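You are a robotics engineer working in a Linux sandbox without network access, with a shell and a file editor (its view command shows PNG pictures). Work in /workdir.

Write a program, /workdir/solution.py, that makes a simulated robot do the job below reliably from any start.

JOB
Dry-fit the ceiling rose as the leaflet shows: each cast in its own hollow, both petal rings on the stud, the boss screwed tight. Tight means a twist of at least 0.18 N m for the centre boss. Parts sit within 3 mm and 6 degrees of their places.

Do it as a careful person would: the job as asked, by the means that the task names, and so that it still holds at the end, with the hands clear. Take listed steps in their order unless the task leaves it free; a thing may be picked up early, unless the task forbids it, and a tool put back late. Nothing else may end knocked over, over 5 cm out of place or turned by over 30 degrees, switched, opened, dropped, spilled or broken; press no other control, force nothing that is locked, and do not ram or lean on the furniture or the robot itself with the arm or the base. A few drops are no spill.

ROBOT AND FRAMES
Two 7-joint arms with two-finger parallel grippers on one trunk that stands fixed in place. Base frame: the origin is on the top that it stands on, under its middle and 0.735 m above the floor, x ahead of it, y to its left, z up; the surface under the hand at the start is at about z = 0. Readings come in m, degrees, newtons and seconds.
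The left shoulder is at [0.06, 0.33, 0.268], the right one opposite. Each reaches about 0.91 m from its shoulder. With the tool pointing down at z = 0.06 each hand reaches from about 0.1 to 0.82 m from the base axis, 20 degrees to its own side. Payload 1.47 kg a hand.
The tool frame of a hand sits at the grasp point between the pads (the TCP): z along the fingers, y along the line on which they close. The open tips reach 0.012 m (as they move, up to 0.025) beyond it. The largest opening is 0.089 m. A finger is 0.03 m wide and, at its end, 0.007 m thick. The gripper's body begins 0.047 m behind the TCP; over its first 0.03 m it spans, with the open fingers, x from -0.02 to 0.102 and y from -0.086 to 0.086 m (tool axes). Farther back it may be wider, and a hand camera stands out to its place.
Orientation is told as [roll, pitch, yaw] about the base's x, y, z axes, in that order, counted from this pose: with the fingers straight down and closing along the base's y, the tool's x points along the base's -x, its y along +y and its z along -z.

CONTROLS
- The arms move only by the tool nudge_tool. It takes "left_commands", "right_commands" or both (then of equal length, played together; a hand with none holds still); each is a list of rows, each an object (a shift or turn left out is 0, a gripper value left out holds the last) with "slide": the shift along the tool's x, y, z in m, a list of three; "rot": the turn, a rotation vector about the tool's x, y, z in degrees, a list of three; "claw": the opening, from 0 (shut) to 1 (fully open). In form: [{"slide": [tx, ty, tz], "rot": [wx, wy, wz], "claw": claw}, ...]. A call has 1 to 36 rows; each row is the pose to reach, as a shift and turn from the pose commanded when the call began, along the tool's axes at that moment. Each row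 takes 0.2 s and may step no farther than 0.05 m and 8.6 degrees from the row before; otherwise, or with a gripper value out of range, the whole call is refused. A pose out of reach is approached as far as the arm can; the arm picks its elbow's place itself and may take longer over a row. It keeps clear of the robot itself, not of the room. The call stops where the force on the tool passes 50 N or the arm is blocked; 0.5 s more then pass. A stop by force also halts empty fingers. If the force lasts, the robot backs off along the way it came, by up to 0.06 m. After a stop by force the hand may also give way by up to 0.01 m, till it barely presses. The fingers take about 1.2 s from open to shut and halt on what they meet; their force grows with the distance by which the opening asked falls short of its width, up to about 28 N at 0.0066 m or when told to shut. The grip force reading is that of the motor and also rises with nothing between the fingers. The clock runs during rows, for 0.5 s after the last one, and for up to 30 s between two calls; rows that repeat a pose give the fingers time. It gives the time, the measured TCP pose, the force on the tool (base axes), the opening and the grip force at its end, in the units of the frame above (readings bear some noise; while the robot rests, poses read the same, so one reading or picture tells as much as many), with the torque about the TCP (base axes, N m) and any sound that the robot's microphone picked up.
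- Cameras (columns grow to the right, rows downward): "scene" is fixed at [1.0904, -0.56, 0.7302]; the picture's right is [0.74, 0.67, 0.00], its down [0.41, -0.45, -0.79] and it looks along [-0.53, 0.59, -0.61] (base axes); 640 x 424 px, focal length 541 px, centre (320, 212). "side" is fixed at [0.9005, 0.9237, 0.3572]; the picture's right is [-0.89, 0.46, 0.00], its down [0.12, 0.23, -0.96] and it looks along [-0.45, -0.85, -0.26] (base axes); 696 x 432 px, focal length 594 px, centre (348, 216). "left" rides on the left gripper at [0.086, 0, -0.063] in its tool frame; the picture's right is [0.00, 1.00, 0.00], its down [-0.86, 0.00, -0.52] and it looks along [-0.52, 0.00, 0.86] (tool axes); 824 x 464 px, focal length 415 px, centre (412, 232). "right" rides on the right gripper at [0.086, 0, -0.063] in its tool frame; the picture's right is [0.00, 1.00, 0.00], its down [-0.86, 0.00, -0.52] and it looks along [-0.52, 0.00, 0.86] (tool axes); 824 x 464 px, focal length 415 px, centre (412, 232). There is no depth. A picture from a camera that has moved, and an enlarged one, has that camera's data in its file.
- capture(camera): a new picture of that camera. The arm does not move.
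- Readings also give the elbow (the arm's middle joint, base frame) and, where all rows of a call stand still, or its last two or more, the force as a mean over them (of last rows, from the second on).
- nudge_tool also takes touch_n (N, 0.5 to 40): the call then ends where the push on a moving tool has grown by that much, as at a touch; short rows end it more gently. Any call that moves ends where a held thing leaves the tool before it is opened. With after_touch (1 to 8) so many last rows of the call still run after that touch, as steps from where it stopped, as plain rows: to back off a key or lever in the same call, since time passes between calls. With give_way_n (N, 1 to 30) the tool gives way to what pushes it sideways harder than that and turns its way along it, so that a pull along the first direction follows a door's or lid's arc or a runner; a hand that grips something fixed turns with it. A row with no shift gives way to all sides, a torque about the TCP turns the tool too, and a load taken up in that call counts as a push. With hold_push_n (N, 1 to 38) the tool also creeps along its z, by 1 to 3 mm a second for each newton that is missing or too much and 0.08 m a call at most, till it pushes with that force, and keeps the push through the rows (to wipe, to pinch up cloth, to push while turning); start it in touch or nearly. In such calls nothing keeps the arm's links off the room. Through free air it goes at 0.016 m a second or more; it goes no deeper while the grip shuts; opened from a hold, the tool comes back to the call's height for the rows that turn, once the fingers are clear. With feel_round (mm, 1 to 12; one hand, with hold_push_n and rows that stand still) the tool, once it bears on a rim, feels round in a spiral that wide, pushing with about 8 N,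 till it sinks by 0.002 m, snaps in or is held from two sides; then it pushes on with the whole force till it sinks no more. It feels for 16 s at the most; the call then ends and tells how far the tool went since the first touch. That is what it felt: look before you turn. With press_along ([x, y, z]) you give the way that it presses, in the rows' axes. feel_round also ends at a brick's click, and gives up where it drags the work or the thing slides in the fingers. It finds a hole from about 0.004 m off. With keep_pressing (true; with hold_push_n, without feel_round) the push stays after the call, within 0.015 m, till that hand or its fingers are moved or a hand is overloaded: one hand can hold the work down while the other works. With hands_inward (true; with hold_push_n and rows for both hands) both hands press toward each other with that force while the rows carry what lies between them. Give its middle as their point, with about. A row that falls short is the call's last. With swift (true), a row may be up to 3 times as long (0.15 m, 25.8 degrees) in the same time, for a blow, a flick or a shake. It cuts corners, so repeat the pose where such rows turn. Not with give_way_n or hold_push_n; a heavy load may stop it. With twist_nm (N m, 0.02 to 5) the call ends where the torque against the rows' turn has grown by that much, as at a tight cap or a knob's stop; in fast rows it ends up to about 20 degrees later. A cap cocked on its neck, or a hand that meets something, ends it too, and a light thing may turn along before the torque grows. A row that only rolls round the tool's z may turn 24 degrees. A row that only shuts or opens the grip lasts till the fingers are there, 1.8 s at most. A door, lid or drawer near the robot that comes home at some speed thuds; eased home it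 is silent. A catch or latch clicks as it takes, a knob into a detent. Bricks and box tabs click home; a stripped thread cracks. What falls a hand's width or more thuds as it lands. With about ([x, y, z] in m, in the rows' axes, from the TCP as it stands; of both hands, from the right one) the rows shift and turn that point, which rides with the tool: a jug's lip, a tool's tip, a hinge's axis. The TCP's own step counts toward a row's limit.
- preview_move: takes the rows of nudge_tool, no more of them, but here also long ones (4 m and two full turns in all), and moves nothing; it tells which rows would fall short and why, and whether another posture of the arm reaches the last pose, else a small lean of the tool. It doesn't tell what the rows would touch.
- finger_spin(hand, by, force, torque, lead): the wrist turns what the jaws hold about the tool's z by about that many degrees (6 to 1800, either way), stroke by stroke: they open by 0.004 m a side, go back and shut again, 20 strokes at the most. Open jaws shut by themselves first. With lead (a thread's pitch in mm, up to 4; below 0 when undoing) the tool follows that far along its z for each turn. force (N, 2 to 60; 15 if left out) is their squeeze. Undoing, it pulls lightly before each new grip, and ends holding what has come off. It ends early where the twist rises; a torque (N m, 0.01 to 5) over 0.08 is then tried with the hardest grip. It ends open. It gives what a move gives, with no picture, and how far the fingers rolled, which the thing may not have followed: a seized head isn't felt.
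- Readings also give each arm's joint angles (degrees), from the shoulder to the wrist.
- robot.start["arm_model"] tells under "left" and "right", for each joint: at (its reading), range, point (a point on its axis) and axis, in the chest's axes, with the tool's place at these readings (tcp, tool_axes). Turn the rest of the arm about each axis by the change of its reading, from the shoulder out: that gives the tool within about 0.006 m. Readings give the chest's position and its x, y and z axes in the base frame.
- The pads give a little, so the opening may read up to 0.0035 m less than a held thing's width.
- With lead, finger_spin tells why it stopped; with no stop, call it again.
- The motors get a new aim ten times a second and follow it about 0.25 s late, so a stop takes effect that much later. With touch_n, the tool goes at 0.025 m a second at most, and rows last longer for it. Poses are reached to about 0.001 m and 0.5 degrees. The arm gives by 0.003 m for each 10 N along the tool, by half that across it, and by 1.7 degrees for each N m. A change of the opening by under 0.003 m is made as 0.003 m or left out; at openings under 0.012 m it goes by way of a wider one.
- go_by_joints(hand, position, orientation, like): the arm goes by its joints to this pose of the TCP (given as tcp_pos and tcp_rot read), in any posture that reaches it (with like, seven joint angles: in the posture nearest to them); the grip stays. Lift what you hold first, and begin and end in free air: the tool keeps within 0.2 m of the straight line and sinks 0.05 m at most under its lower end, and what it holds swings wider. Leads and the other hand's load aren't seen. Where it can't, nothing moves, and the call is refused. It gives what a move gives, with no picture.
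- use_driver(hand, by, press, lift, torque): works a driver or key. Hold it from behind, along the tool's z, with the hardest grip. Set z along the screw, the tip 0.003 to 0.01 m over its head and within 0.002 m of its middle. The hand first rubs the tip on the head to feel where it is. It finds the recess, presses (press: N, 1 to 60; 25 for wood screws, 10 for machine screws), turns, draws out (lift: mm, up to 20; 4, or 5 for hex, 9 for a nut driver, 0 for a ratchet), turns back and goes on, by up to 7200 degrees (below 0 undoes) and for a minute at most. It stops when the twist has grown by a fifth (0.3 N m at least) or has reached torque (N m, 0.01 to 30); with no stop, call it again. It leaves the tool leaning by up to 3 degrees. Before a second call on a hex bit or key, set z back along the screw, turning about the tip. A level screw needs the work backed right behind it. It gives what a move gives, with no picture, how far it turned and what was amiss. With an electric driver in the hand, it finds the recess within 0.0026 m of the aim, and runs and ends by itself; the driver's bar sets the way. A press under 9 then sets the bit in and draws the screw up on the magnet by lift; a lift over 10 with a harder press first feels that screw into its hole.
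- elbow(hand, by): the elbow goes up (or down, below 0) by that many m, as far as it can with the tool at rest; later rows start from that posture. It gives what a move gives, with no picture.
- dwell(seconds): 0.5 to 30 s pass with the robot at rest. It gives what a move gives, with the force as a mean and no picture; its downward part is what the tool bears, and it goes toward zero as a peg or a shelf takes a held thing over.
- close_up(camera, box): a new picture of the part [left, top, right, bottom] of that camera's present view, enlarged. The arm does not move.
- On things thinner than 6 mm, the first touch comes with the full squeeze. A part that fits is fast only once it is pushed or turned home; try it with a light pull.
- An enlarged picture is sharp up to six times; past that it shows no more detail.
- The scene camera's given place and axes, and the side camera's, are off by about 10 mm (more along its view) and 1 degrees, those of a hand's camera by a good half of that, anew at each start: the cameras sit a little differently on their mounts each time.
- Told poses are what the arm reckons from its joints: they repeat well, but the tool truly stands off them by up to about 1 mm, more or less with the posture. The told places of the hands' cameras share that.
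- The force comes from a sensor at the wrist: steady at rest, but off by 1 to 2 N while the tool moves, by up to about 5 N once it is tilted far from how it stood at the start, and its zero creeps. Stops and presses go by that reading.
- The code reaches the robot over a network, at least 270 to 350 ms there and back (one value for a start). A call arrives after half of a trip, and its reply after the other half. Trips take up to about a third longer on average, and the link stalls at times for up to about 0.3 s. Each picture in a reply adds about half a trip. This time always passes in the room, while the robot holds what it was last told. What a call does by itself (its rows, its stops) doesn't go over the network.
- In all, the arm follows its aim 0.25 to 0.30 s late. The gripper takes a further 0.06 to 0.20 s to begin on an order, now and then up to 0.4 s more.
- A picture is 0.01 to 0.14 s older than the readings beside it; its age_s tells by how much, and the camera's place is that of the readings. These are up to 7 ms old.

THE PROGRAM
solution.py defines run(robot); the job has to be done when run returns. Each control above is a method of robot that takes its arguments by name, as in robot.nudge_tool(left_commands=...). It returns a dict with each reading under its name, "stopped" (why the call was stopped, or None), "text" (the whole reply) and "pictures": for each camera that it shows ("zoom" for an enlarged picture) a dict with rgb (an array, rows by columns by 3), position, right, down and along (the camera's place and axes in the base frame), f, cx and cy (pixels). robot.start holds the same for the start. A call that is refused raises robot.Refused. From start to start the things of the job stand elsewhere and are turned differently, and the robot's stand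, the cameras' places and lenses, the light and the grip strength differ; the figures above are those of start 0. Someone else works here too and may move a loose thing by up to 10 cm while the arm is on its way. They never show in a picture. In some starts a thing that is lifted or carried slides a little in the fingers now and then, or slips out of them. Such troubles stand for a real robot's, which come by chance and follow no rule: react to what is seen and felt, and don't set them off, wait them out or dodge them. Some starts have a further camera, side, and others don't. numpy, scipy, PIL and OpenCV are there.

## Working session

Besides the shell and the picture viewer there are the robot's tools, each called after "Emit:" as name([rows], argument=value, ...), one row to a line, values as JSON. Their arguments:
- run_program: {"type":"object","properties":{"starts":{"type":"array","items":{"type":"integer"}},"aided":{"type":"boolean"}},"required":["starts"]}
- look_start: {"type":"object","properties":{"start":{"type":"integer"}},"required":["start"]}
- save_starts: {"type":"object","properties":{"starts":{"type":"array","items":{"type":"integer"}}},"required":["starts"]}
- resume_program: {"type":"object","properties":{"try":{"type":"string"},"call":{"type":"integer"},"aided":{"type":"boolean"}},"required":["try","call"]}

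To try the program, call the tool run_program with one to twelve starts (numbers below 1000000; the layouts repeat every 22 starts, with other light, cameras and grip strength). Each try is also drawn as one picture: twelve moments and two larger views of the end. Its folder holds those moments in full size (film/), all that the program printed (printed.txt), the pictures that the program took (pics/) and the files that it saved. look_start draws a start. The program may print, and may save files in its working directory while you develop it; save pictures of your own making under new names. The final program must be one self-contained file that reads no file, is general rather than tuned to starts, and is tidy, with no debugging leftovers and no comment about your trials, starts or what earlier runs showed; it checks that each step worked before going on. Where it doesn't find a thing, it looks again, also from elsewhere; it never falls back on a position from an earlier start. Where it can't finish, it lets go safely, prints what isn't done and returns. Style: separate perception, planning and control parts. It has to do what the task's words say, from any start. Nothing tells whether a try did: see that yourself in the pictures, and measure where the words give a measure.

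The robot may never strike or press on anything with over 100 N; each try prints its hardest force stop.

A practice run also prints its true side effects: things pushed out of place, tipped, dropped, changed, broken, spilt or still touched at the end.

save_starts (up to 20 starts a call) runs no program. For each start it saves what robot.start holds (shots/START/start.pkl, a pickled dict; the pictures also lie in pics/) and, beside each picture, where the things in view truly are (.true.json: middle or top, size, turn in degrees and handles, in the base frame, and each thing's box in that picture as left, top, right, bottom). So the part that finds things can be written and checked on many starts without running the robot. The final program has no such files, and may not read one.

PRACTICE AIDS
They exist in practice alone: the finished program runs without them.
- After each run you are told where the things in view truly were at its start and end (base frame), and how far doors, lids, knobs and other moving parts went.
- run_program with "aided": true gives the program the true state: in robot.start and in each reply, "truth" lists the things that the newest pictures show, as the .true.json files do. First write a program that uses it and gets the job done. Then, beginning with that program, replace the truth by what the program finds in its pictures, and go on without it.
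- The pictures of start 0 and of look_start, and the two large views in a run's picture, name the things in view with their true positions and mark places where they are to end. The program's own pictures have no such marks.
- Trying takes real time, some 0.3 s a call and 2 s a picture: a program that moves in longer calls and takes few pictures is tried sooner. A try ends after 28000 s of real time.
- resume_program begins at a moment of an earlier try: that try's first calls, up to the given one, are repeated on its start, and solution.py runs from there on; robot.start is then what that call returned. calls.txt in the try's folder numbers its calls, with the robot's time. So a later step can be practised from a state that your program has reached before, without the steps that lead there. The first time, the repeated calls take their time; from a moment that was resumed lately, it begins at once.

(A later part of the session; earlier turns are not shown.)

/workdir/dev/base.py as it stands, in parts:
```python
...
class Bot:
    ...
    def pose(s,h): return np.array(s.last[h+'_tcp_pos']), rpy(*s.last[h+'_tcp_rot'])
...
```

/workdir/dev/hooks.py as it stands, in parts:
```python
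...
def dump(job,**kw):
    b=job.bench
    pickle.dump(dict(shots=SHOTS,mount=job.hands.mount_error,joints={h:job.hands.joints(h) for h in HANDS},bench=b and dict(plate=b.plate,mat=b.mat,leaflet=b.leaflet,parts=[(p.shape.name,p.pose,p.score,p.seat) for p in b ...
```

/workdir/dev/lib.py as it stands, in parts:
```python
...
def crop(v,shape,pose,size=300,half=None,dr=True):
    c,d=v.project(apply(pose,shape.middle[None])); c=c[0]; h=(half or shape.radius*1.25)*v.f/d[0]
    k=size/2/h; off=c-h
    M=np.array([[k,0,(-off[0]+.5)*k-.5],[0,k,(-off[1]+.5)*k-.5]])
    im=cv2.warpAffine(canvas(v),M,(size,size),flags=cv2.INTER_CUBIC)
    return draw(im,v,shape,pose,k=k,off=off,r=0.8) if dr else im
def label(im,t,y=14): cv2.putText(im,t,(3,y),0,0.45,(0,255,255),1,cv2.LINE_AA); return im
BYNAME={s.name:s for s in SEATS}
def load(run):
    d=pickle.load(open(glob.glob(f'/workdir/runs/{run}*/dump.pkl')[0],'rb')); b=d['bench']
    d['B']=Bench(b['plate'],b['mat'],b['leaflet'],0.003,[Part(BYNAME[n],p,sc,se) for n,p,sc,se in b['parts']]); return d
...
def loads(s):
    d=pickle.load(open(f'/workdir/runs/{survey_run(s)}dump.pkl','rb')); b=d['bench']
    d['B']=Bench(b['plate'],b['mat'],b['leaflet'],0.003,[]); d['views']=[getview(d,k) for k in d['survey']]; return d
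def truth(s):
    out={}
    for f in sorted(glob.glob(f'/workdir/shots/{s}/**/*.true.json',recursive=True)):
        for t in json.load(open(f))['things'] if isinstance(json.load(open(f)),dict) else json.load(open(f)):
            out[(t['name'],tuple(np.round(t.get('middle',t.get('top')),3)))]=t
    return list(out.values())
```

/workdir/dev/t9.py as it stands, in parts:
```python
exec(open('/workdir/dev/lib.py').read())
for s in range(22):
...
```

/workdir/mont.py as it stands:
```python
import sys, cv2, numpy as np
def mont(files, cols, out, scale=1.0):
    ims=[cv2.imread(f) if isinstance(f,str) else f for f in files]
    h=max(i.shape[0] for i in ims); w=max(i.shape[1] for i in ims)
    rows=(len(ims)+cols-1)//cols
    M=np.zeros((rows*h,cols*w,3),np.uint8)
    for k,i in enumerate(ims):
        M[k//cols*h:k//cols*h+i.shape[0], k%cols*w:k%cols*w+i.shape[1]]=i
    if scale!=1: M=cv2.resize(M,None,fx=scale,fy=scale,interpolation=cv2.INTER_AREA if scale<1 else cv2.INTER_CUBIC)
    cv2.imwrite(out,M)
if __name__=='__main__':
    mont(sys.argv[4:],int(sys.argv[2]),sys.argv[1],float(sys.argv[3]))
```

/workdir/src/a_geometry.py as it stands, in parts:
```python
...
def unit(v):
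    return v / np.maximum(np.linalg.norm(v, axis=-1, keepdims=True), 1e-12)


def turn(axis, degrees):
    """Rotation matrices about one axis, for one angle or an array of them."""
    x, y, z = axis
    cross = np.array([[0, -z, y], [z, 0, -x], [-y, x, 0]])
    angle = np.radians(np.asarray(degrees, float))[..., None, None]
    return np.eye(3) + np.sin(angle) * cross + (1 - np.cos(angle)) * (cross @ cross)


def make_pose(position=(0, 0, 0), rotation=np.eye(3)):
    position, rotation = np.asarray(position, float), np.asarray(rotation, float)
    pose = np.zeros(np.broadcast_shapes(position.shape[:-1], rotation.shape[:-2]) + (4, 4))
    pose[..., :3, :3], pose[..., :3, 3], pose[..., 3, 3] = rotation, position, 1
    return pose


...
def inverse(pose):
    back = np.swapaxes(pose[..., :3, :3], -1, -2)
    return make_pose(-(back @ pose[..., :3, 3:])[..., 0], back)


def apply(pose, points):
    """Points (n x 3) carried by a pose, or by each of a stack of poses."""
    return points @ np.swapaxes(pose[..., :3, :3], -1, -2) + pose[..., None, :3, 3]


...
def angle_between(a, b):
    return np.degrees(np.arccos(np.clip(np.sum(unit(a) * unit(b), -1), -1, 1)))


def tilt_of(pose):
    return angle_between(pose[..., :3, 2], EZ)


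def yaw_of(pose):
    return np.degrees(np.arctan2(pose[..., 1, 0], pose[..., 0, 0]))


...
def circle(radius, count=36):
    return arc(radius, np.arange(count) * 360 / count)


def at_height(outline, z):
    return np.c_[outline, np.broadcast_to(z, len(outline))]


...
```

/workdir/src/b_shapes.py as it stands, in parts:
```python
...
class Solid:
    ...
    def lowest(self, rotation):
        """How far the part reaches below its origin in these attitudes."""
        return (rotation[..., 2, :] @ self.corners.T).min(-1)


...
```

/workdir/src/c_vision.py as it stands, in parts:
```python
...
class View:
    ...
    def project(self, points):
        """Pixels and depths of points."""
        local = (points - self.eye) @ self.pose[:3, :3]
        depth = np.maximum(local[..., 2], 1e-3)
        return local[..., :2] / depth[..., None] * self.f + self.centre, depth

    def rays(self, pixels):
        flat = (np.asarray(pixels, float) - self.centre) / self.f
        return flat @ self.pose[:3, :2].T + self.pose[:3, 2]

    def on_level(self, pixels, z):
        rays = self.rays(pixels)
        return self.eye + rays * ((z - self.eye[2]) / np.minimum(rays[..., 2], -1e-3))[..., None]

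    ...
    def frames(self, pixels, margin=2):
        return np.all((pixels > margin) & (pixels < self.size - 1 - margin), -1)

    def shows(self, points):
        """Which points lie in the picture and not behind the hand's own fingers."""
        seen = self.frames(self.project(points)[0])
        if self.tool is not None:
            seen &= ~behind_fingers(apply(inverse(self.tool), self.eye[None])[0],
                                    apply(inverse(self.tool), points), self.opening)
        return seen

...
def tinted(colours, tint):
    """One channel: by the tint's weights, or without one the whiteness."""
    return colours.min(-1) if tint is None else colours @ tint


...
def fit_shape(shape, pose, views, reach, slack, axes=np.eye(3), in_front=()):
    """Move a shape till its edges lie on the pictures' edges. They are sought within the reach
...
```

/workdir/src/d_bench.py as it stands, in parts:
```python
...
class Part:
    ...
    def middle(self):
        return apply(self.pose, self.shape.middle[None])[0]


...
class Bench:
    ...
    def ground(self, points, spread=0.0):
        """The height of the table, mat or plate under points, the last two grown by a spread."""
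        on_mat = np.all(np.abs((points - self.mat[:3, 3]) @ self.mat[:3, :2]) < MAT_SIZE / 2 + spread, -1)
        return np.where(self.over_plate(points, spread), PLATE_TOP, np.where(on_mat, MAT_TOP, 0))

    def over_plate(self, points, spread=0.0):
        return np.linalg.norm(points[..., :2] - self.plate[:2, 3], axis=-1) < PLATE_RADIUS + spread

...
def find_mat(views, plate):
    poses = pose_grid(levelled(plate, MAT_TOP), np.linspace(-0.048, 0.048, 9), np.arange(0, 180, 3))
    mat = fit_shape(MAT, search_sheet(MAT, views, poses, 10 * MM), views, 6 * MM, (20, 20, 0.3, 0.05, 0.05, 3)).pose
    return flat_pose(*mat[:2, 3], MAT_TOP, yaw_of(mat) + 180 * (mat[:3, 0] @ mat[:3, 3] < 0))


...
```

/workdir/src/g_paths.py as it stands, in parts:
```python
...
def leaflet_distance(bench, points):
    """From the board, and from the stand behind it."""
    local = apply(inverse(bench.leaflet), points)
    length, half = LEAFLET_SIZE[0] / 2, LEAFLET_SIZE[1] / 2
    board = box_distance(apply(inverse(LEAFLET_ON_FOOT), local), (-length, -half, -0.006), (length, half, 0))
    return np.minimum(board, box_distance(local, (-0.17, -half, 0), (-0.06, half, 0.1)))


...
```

View /workdir/view/a.png

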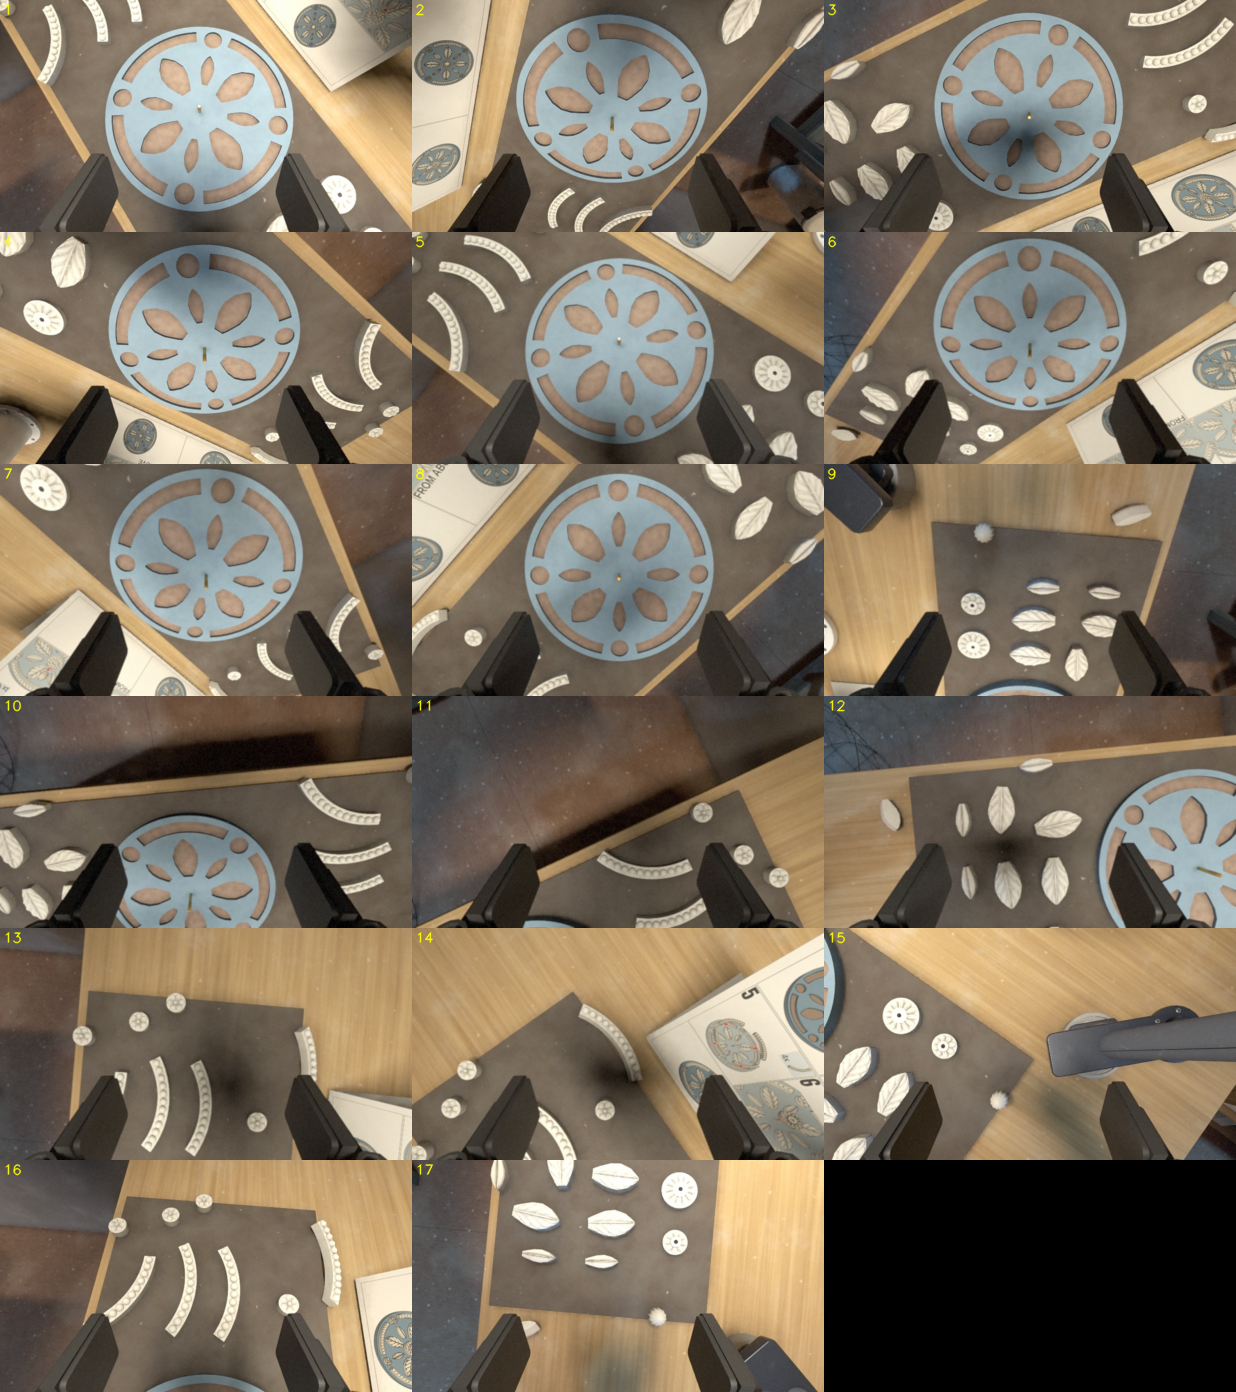

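```bash
cd /workdir; cat > src/e_parts.py <<'E'


# ======================================================================================
# Perception: the loose and the seated parts
# ======================================================================================

@dataclass
class Spot:
    """A white patch in a picture, and about where its middle lies."""
    view: View
    outline: np.ndarray
    pixel: np.ndarray
    place: np.ndarray
    sharpness: float

    def __post_init__(self):
        self.area = cv2.contourArea(self.outline)
        self.corner = self.outline.min(0) - 12
        self.mask = np.zeros((self.outline.max(0) + 12 - self.corner)[::-1], np.float32)
        cv2.fillPoly(self.mask, [self.outline - self.corner], 1)

    def holds(self, pixels):
        where = (np.atleast_2d(pixels) - self.corner).reshape(-1, pixels.shape[-2], 2).astype(np.float32)
        return cv2.remap(self.mask, where, None, cv2.INTER_LINEAR).reshape(pixels.shape[:-1])


def behind_leaflet(bench, eye, point):
    return leaflet_distance(bench, np.linspace(point, eye, 80)).min() < 3 * MM


def white_spots(view, bench):
    """Whole patches of a part's size that are whiter than what is round them, at any brightness."""
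    colours = view.levels[0]
    white = np.log(tinted(colours, None) + 12)
    slope = np.hypot(*np.gradient(cv2.GaussianBlur(white, (0, 0), 1)))
    spots = []
    for level in np.arange(3.7, 5.5, 0.12):
        for outline in cv2.findContours((white > level).astype(np.uint8), cv2.RETR_LIST, cv2.CHAIN_APPROX_NONE)[0]:
            if len(outline) < 40 or cv2.contourArea(outline, oriented=True) > -100:
                continue
            moments, outline = cv2.moments(outline), outline[:, 0]
            pixel = np.array([moments["m10"], moments["m01"]]) / moments["m00"]
            place = view.on_level(pixel, bench.ground(view.on_level(pixel, PLATE_TOP)) + 12 * MM)
            area = moments["m00"] * (view.project(place)[1] / view.f) ** 2
            sharpness = np.percentile(slope[outline[:, 1], outline[:, 0]], 25)
            if 250e-6 < area < 5500e-6 and sharpness > 0.02 and view.frames(outline).all():
                spots.append(Spot(view, outline, pixel, place, sharpness))
    kept = []
    for spot in sorted(spots, key=lambda spot: -spot.sharpness * np.sqrt(spot.area)):
        if any(other.holds(spot.outline[::5]).max() + spot.holds(other.outline[::5]).max() > 0 for other in kept):
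            continue
        red, green, blue = np.median(colours[tuple((np.argwhere(spot.mask) + spot.corner[::-1]).T)], 0)
        if (0.55 * red < blue < 1.3 * red and bench.near_mat(spot.place, 0.2)
                and not behind_leaflet(bench, view.eye, spot.place)):
            kept.append(spot)
    return [spot for spot in kept if view.shows(view.on_level(spot.outline[::3] * 1.0, spot.place[2])).all()]


def likely_attitudes(shape, bench, place):
    """Rotations in which a part may rest there, and how likely each is beside standing level."""
    yaws = turn(EZ, np.arange(0, 360, 10))
    standing = yaws[:1] if shape.is_round else yaws
    rolls = (90, 160) if shape.is_round else (90, -90, 130, -130, 180)
    groups = [(standing, 1.0)] + [(yaws @ turn(EX, roll), 0.93 if abs(roll) < 140 else 0.88) for roll in rolls]
    local = apply(inverse(bench.mat), place[None])[0, :2]
    beyond = np.abs(local) - MAT_SIZE / 2
    for axis in np.flatnonzero(np.abs(beyond) < shape.radius):
        edge = np.cross(EZ, bench.mat[:3, axis] * np.sign(local[axis]))
        groups += [(turn(edge, tilt) @ standing, 0.98) for tilt in (17, 34)]
    return np.vstack([group for group, _ in groups]), np.concatenate([[odds] * len(group) for group, odds in groups])


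def shown_skin(shape, rotations, to_eye):
    """The areas of a part's skin that face the eye, and how brightly they are lit from above."""
    normals = shape.skin_normals @ np.swapaxes(rotations, -1, -2)
    return (normals @ to_eye).clip(0), (0.15 + 1.4 * unit(normals)[..., 2]).clip(0, 1)


def overlap(spot, shape, poses):
    """How well a part in these poses accounts for a spot: its lit side in it, and nothing left over."""
    ray = spot.view.rays(spot.pixel)
    areas, light = shown_skin(shape, poses[..., :3, :3], -ray)
    pixels, depth = spot.view.project(apply(poses, shape.skin))
    inside = spot.holds(pixels) * areas
    filled = np.sum(inside * (spot.view.f / depth) ** 2, -1) / spot.area
    return np.sum(inside * light, -1) / np.sum(areas * light, -1) * np.minimum(filled, 1)


def resting_poses(spot, shape, bench):
    """Poses in which a part would make this spot, with their odds."""
    rotations, odds = likely_attitudes(shape, bench, spot.place)
    skin = shape.skin @ np.swapaxes(rotations, 1, 2)
    weights = np.prod(shown_skin(shape, rotations, -spot.view.rays(spot.pixel)), 0)
    bright = np.sum(skin * weights[..., None], 1) / weights.sum(1)[:, None]
    tipped = (odds > 0.95) & (odds < 1)
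    heights = np.where(tipped, MM, bench.ground(spot.place)) - shape.lowest(rotations)
    places = spot.view.on_level(np.tile(spot.pixel, (len(odds), 1)), heights + bright[:, 2]) - bright
    return make_pose(places, rotations), odds


def witnesses(bench, views, place, count=3):
    """The views that show a place best: from near, from above and from different sides."""
    ring = place + at_height(circle(0.02, 6), 0)
    views = [view for view in views if view.shows(ring).mean() > 0.6 and not behind_leaflet(bench, view.eye, place)]
    to_eye = np.reshape([view.eye - place for view in views], (-1, 3))
    merit = unit(to_eye)[:, 2] ** 2 * [view.f for view in views] / np.linalg.norm(to_eye, axis=1)
    chosen = []
    while len(chosen) < min(count, len(views)):
        chosen.append(merit.argmax())
        merit *= (0.1 + angle_between(to_eye, to_eye[chosen[-1]]) / 25).clip(0, 1)
        merit[chosen] = 0
    return [views[k] for k in chosen]


def refit(part, views, others, reach, slack):
    """The part as these views show it, near its pose so far."""
    near = [other for other in others if np.linalg.norm(other.middle - part.middle) < other.shape.radius + 0.05]
    fit = fit_shape(part.shape, part.pose, views, reach, slack, in_front=near)
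    return Part(part.shape, fit.pose, fit.score, part.seat)


def identify(spot, bench, views):
    """The parts that a spot may be, the likeliest first."""
    guesses = []
    for shape in SEATS:
        poses, odds = resting_poses(spot, shape, bench)
        merit = overlap(spot, shape, poses) * odds
        for _ in range(8):
            k = merit.argmax()
            guesses.append((merit[k], odds[k], Part(shape, poses[k])))
            merit[attitude_gap(shape, poses, poses[k]) < 33] = 0
    guesses.sort(key=lambda guess: -guess[0])
    views = [spot.view] + [view for view in witnesses(bench, views, spot.place) if view is not spot.view][:2]
    found = []
    for merit, odds, guess in guesses[:8]:
        if merit > max(0.45, guesses[0][0] - 0.15):
            level = tilt_of(guess.pose) < 1
            part = refit(guess, views, [], 4 * MM, (5, 5, 1, 2, 2, 10) if level else (5, 5, 2, 10, 10, 10))
            part.score *= odds * np.sqrt(overlap(spot, part.shape, part.pose))
            found.append(part)
    return sorted(found, key=lambda part: -part.score)


def attitude_gap(shape, poses, pose):
    """By how many degrees poses are turned from a pose; round parts may spin freely."""
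    axes = [2] if shape.is_round else [0, 2]
    return np.max([angle_between(poses[..., :3, axis], pose[:3, axis]) for axis in axes], 0)


def accounts_for(part, spot):
    pixels = spot.view.project(apply(part.pose, part.shape.skin))[0]
    return spot.holds(pixels).mean() > 0.15


def find_parts(bench, views, known=()):
    """The parts that the views show, besides the known ones."""
    spots = [spot for view in views for spot in white_spots(view, bench)]
    spots.sort(key=lambda spot: np.linalg.norm(spot.view.eye - spot.place) / unit(spot.view.eye - spot.place)[2] ** 2)
    parts = list(known)
    for spot in spots:
        rivals = [part for part in parts if accounts_for(part, spot)]
        if all(part.score < 0.7 and part not in known for part in rivals):
            best = identify(spot, bench, views)[:1]
            if best and best[0].score > max([0.4] + [part.score for part in rivals]):
                parts = [part for part in parts if part not in rivals] + best
    return parts[len(known):]
E
python3 - <<'E'
import re
p='/workdir/src/d_bench.py'; s=open(p).read()
s=s.replace('''        on_mat = np.all(np.abs((points - self.mat[:3, 3]) @ self.mat[:3, :2]) < MAT_SIZE / 2 + spread, -1)
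        return np.where(self.over_plate(points, spread), PLATE_TOP, np.where(on_mat, MAT_TOP, 0))
''','''        return np.where(self.over_plate(points, spread), PLATE_TOP, np.where(self.over_mat(points, spread), MAT_TOP, 0))

    def over_mat(self, points, spread=0.0):
        return np.all(np.abs((points - self.mat[:3, 3]) @ self.mat[:3, :2]) < MAT_SIZE / 2 + spread, -1)
''')
open(p,'w').write(s)
p='/workdir/src/e_parts.py'; s=open(p).read(); s=s.replace('near_mat','over_mat'); open(p,'w').write(s)
p='/workdir/dev/lib.py'; s=open(p).read()
i=s.index('def truth(')
s=s[:i]+'''def truth(s):
    out={}
    for f in sorted(glob.glob(f'/workdir/shots/{s}/pics/*.true.json')):
        for t in json.load(open(f))['things']: out[(t['name'],tuple(t['centre']))]=t
    return list(out.values())
def true_middle(p):
    return apply(p.pose,p.shape.middle[None])[0]
def compare(parts,T):
    rows=[]; used=set()
    for t in T:
        c=np.array(t['centre']); k=min(range(len(parts)),key=lambda k:np.linalg.norm(parts[k].middle-c)); p=parts[k]; e=(p.middle-c)*1000
        if np.linalg.norm(e)>15: rows.append(f"MISSING {t['name']} {c} tilt {t['tilt']}"); continue
        used.add(k); dy=0 if p.shape.is_round else (yaw_of(p.pose)-t['yaw']+180)%360-180; dt=tilt_of(p.pose)-t['tilt']
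        if not t['name'].startswith(p.shape.name) or np.abs(e).max()>2.5 or abs(dy)>4 or abs(dt)>5 or p.score<.7:
            rows.append(f"{t['name']} {c} tilt {t['tilt']} -> {p.shape.name} sc {p.score:.2f} e {np.round(e,1)} dyaw {dy:.0f} dtilt {dt:.0f}")
    rows.append(' | '.join(f"{p.shape.name[:5]} {np.round(p.middle,3)} t{tilt_of(p.pose):.0f} sc {p.score:.2f}" for k,p in sorted(enumerate(parts),key=lambda x:x[1].shape.name) if k not in used))
    return rows
'''
open(p,'w').write(s)
E
cat > dev/t10.py <<'E'
exec(open('/workdir/dev/lib.py').read())
for s in map(int,sys.argv[1:]):
    d=loads(s); B=d['B']; t=time.time()
    B.mat=find_mat(d['views'],B.plate); t1=time.time()
    B.parts=find_parts(B,d['views'])
    print('==',s,len(B.parts),'%.1fs %.1fs'%(t1-t,time.time()-t1),(inverse(B.mat)@B.plate)[:2,3])
    for r in compare(B.parts,truth(s)): print('  ',r)
    pickle.dump((B.mat,[(p.shape.name,p.pose,p.score) for p in B.parts]),open(f'/workdir/view/parts{s}.pkl','wb'))
E
python3 dev/t10.py 0 11 2
```

```text
== 0 21 2.7s 7.1s [-0.0102  0.0001]
   beaded border cast [ 0.615 -0.234  0.019] tilt 0 -> beaded border sc 0.67 e [-0.4 -1.7  0.3] dyaw 0 dtilt 3
   slim leaf cast [0.301 0.421 0.01 ] tilt 90 -> slim leaf sc 0.60 e [ 0.1 -0.8 -0.3] dyaw -1 dtilt -5
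   flower cast [ 0.43  -0.394  0.019] tilt 0 -> flower sc 0.70 e [ 0.2 -0.4  0.6] dyaw 0 dtilt 1
   boss [0.674 0.416 0.025] t0 sc 0.82 | large [0.385 0.274 0.016] t2 sc 0.69 | slim  [0.739 0.637 0.012] t123 sc 0.63 | small [ 0.125 -0.229  0.021] t66 sc 0.48 | small [0.385 0.359 0.016] t3 sc 0.69
== 11 20 2.4s 7.9s [-0.0105 -0.0001]
   flower cast [ 0.925 -0.325  0.019] tilt 0 -> flower sc 0.60 e [ 1.  -1.  -0.1] dyaw 0 dtilt 3
   flower cast [ 0.884 -0.409  0.019] tilt 0 -> flower sc 0.63 e [-0.2 -0.4  1. ] dyaw 0 dtilt 3
   beaded border cast [ 0.765 -0.345  0.019] tilt 0 -> beaded border sc 0.68 e [ 0.3 -1.   0.4] dyaw -0 dtilt 5
   flower cast [ 0.869 -0.473  0.019] tilt 0 -> flower sc 0.69 e [-0.4 -0.1  0.8] dyaw 0 dtilt 2
   beaded border cast [ 0.647 -0.559  0.016] tilt 24 -> beaded border sc 0.60 e [-9.8  8.5 -1.1] dyaw -6 dtilt -2
   boss [0.157 0.06  0.026] t0 sc 0.81 | large [ 0.29  -0.1    0.016] t3 sc 0.76 | small [ 0.23  -0.039  0.017] t5 sc 0.72 | small [-0.008  0.048  0.02 ] t80 sc 0.62
== 2 20 2.7s 4.9s [-0.0099 -0.0008]
   boss [0.542 0.415 0.014] t84 sc 0.70 | broad [0.155 0.251 0.021] t81 sc 0.47 | large [0.386 0.176 0.016] t1 sc 0.79 | small [0.385 0.261 0.017] t2 sc 0.77
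```

```bash
cd /workdir; sed -i 's/or p.score<.7:/or p.score<.6:/' dev/lib.py; (python3 dev/t10.py 1 3 4 5 6 7 8 9 10 12 > view/o1.txt & python3 dev/t10.py 13 14 15 16 17 18 19 20 21 > view/o2.txt; wait); cat view/o1.txt view/o2.txt
```

```text
== 1 20 2.8s 5.0s [-0.0103  0.0008]
   boss [0.344 0.365 0.025] t0 sc 0.87 | large [0.385 0.175 0.016] t2 sc 0.74 | large [ 0.252 -0.238  0.029] t96 sc 0.56 | small [0.415 0.251 0.017] t3 sc 0.87
== 3 19 2.8s 9.0s [-0.0103 -0.0002]
   broad leaf cast [0.6   0.165 0.019] tilt 0 -> broad leaf sc 0.76 e [2.8 1.3 1.6] dyaw 1 dtilt 2
   slim leaf cast [0.6   0.302 0.019] tilt 0 -> slim leaf sc 0.74 e [2.4 1.  2.7] dyaw -1 dtilt 2
   flower cast [ 0.534 -0.52   0.015] tilt 26 -> flower sc 0.65 e [ 3.2 -0.2  1.2] dyaw 0 dtilt 0
   broad leaf cast [0.49  0.165 0.019] tilt 0 -> broad leaf sc 0.72 e [3.  0.8 1. ] dyaw -0 dtilt 4
   flower cast [ 0.427 -0.474  0.019] tilt 0 -> flower sc 0.56 e [ 2.5 -0.9 -0.2] dyaw 0 dtilt 2
   beaded border cast [ 0.479 -0.335  0.019] tilt 0 -> beaded border sc 0.71 e [ 1.4 -0.6  0.8] dyaw -0 dtilt 5
   beaded border cast [ 0.41  -0.352  0.019] tilt 0 -> beaded border sc 0.69 e [ 0.8  0.3 -3.7] dyaw -1 dtilt 3
   boss [0.563 0.362 0.025] t0 sc 0.80 | large [0.388 0.176 0.016] t2 sc 0.72 | small [0.386 0.261 0.016] t4 sc 0.72
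== 4 19 2.7s 5.5s [-0.01  0.  ]
   boss [0.449 0.282 0.025] t1 sc 0.86 | large [0.386 0.047 0.017] t2 sc 0.79 | small [0.399 0.182 0.017] t3 sc 0.75
== 5 19 2.8s 10.7s [-0.0108 -0.0006]
   flower cast [ 0.338 -0.419  0.019] tilt 0 -> flower sc 0.77 e [1.6 0.3 0.4] dyaw 0 dtilt 9
   beaded border cast [ 0.626 -0.391  0.019] tilt 0 -> beaded border sc 0.64 e [3.2 0.  0.7] dyaw -0 dtilt 5
   flower cast [ 0.559 -0.509  0.019] tilt 0 -> flower sc 0.71 e [3.  1.1 0.1] dyaw 0 dtilt 3
   slim leaf cast [0.5   0.302 0.019] tilt 0 -> slim leaf sc 0.76 e [0.5 2.  3.7] dyaw 1 dtilt 2
   boss [0.523 0.364 0.026] t1 sc 0.77 | large [0.406 0.153 0.016] t2 sc 0.83 | small [0.392 0.283 0.017] t2 sc 0.64
== 6 22 3.1s 5.7s [-0.01    0.0002]
   beaded border cast [ 0.925 -0.417  0.019] tilt 0 -> beaded border sc 0.73 e [ 0.8 -0.5 -8.4] dyaw -0 dtilt 178
   boss [ 0.242 -0.135  0.025] t1 sc 0.74 | flowe [0.26  0.435 0.015] t91 sc 0.53 | large [ 0.291 -0.1    0.016] t0 sc 0.78 | small [ 0.231 -0.04   0.016] t2 sc 0.81 | small [0.309 0.436 0.02 ] t95 sc 0.44 | small [0.317 0.449 0.02 ] t84 sc 0.43
== 7 19 2.7s 7.9s [-0.01   -0.0001]
   beaded border cast [ 0.615 -0.334  0.019] tilt 0 -> beaded border sc 0.67 e [-0.2 -0.3  3.6] dyaw 0 dtilt 10
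   slim leaf cast [0.421 0.389 0.019] tilt 0 -> slim leaf sc 0.63 e [-2.9  2.1 -2.6] dyaw -0 dtilt 176
   boss [0.498 0.375 0.024] t1 sc 0.71 | large [0.384 0.175 0.016] t2 sc 0.77 | small [0.397 0.287 0.017] t2 sc 0.64
== 8 22 3.0s 7.6s [-0.0098 -0.0005]
   boss [0.418 0.381 0.026] t0 sc 0.86 | boss [0.748 0.59  0.013] t89 sc 0.41 | flowe [0.72  0.605 0.015] t92 sc 0.49 | large [0.386 0.225 0.015] t2 sc 0.78 | small [0.402 0.316 0.017] t3 sc 0.86 | small [0.754 0.566 0.019] t94 sc 0.41
== 9 19 2.8s 11.5s [-0.0102  0.0005]
   beaded border cast [ 0.411 -0.435  0.019] tilt 0 -> beaded border sc 0.78 e [-0.9 -2.6 -0.6] dyaw 0 dtilt 4
   boss [0.383 0.271 0.026] t1 sc 0.68 | large [0.384 0.074 0.018] t2 sc 0.78 | small [0.385 0.159 0.017] t1 sc 0.73
== 10 19 3.0s 7.8s [-0.0096 -0.0009]
   flower cast [ 0.448 -0.467  0.019] tilt 0 -> flower sc 0.58 e [-0.3 -2.  -1.1] dyaw 0 dtilt 2
   beaded border cast [ 0.328 -0.363  0.019] tilt 0 -> beaded border sc 0.79 e [-1.8 -1.6 -2.6] dyaw -0 dtilt 3
   flower cast [ 0.383 -0.52   0.015] tilt 27 -> flower sc 0.56 e [-0.3 -0.6  1.8] dyaw 0 dtilt -1
   boss [0.429 0.322 0.026] t0 sc 0.88 | large [0.384 0.174 0.017] t3 sc 0.83 | small [0.409 0.25  0.017] t1 sc 0.77
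== 12 19 2.8s 4.6s [-0.0098  0.0001]
   beaded border cast [ 0.615 -0.334  0.019] tilt 0 -> beaded border sc 0.77 e [-1.   4.3  1.1] dyaw -2 dtilt 1
   beaded border cast [ 0.479 -0.335  0.019] tilt 0 -> beaded border sc 0.81 e [-0.7  4.6 -0.1] dyaw -1 dtilt 3
   slim leaf cast [0.297 0.295 0.01 ] tilt 90 -> slim leaf sc 0.71 e [-1.8  1.2 -0.4] dyaw 179 dtilt -7
   boss [0.426 0.323 0.025] t0 sc 0.81 | large [0.399 0.195 0.016] t2 sc 0.81 | small [0.384 0.261 0.016] t2 sc 0.79
== 13 19 2.8s 9.1s [-0.0105 -0.0002]
   beaded border cast [ 0.489 -0.36   0.019] tilt 0 -> beaded border sc 0.69 e [ 0.6 -0.  -0.3] dyaw 0 dtilt 6
   boss [0.621 0.421 0.013] t87 sc 0.74 | large [0.399 0.156 0.015] t3 sc 0.71 | small [0.401 0.295 0.017] t3 sc 0.63
== 14 19 2.7s 4.6s [-0.0101  0.0005]
   boss [0.676 0.35  0.025] t1 sc 0.86 | large [0.385 0.175 0.017] t2 sc 0.86 | small [0.408 0.268 0.017] t2 sc 0.84
== 15 19 2.8s 5.3s [-0.0114 -0.0004]
   beaded border cast [ 0.6   -0.34   0.019] tilt 0 -> beaded border sc 0.76 e [ 1.7  0.4 -6.6] dyaw -0 dtilt 179
   slim leaf cast [0.666 0.316 0.019] tilt 0 -> slim leaf sc 0.82 e [2.1 0.6 3. ] dyaw -0 dtilt 1
   boss [0.33  0.238 0.025] t1 sc 0.78 | large [0.397 0.144 0.016] t2 sc 0.84 | small [0.387 0.261 0.015] t2 sc 0.79
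== 16 19 2.8s 5.3s [-0.0099  0.0001]
   boss [0.295 0.246 0.012] t86 sc 0.78 | large [0.385 0.175 0.017] t3 sc 0.70 | small [0.386 0.261 0.017] t4 sc 0.69
== 17 20 3.0s 9.3s [-0.0103  0.0002]
   beaded border cast [ 0.547 -0.335  0.019] tilt 0 -> beaded border sc 0.77 e [ 0.1 -0.7  0.4] dyaw 0 dtilt 5
   beaded border cast [ 0.411 -0.335  0.019] tilt 0 -> beaded border sc 0.68 e [ 0.4 -0.5  0.6] dyaw 0 dtilt 7
   boss [0.586 0.381 0.026] t1 sc 0.84 | broad [0.133 0.195 0.021] t78 sc 0.48 | large [0.402 0.152 0.018] t2 sc 0.71 | small [0.402 0.257 0.017] t3 sc 0.65
== 18 19 2.8s 5.5s [-0.0115 -0.0003]
   slim leaf cast [0.6   0.302 0.019] tilt 0 -> slim leaf sc 0.85 e [0.1 0.1 3.1] dyaw 0 dtilt 1
   slim leaf cast [0.613 0.374 0.019] tilt 0 -> slim leaf sc 0.80 e [ 0.1 -0.3  3.4] dyaw -0 dtilt 0
   beaded border cast [ 0.479 -0.335  0.019] tilt 0 -> beaded border sc 0.72 e [-0.2  2.6 -1. ] dyaw -1 dtilt 1
   boss [0.425 0.319 0.026] t1 sc 0.82 | large [0.385 0.176 0.017] t3 sc 0.73 | small [0.418 0.25  0.017] t0 sc 0.74
== 19 20 2.9s 6.9s [-0.0094 -0.0002]
   slim leaf cast [0.287 0.388 0.011] tilt 130 -> slim leaf sc 0.75 e [0.1 0.3 0. ] dyaw 0 dtilt -5
   beaded border cast [ 0.547 -0.335  0.019] tilt 0 -> beaded border sc 0.71 e [-0.9  1.4 -0.4] dyaw 0 dtilt 5
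   boss [0.522 0.369 0.025] t0 sc 0.84 | boss [0.761 0.569 0.013] t96 sc 0.51 | large [0.384 0.177 0.017] t4 sc 0.73 | small [0.385 0.261 0.017] t3 sc 0.65
== 20 20 2.8s 8.5s [-0.0099 -0.0001]
   beaded border cast [ 0.669 -0.441  0.019] tilt 0 -> beaded border sc 0.59 e [-6.1  4.7 -0.2] dyaw -4 dtilt 3
   boss [ 0.22  -0.19   0.013] t83 sc 0.70 | large [ 0.289 -0.099  0.015] t2 sc 0.71 | small [0.263 0.39  0.02 ] t99 sc 0.44 | small [ 0.217 -0.003  0.016] t4 sc 0.69
== 21 21 2.9s 6.3s [-0.0094 -0.0004]
   boss [0.367 0.313 0.025] t0 sc 0.84 | boss [0.723 0.489 0.014] t101 sc 0.49 | large [0.385 0.176 0.016] t4 sc 0.82 | slim  [ 0.612 -0.284  0.016] t82 sc 0.48 | small [0.385 0.26  0.017] t1 sc 0.75
```

```bash
cd /workdir; cat >> dev/lib.py <<'E'
def loadp(s):
    d=loads(s); m,ps=pickle.load(open(f'/workdir/view/parts{s}.pkl','rb')); d['B'].mat=m; d['B'].parts=[Part(BYNAME[n],p,sc) for n,p,sc in ps]; return d
def nearest(B,xy): return min(B.parts,key=lambda p:np.linalg.norm(p.middle[:2]-xy))
E
cat > dev/t11.py <<'E'
exec(open('/workdir/dev/lib.py').read())
ims=[]
for s,xy in eval(sys.argv[1]):
    d=loadp(s); B=d['B']; p=nearest(B,xy); vs=witnesses(B,d['views'],p.middle)
    row=[label(crop(v,p.shape,p.pose,200),f'{s} {p.shape.name[:5]} t{tilt_of(p.pose):.0f} {p.score:.2f}') for v in vs]
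    ims+=row+[np.zeros((200,200,3),'u1')]*(3-len(row))
mont(ims,6,'view/a.png')
E
python3 dev/t11.py "[(0,(.739,.637)),(11,(-.008,.048)),(0,(.301,.421)),(12,(.297,.295)),(11,(.647,-.559)),(6,(.925,-.417)),(20,(.669,-.441)),(21,(.612,-.284)),(2,(.542,.415)),(3,(.427,-.474))]"
```

```text
(no output)
```

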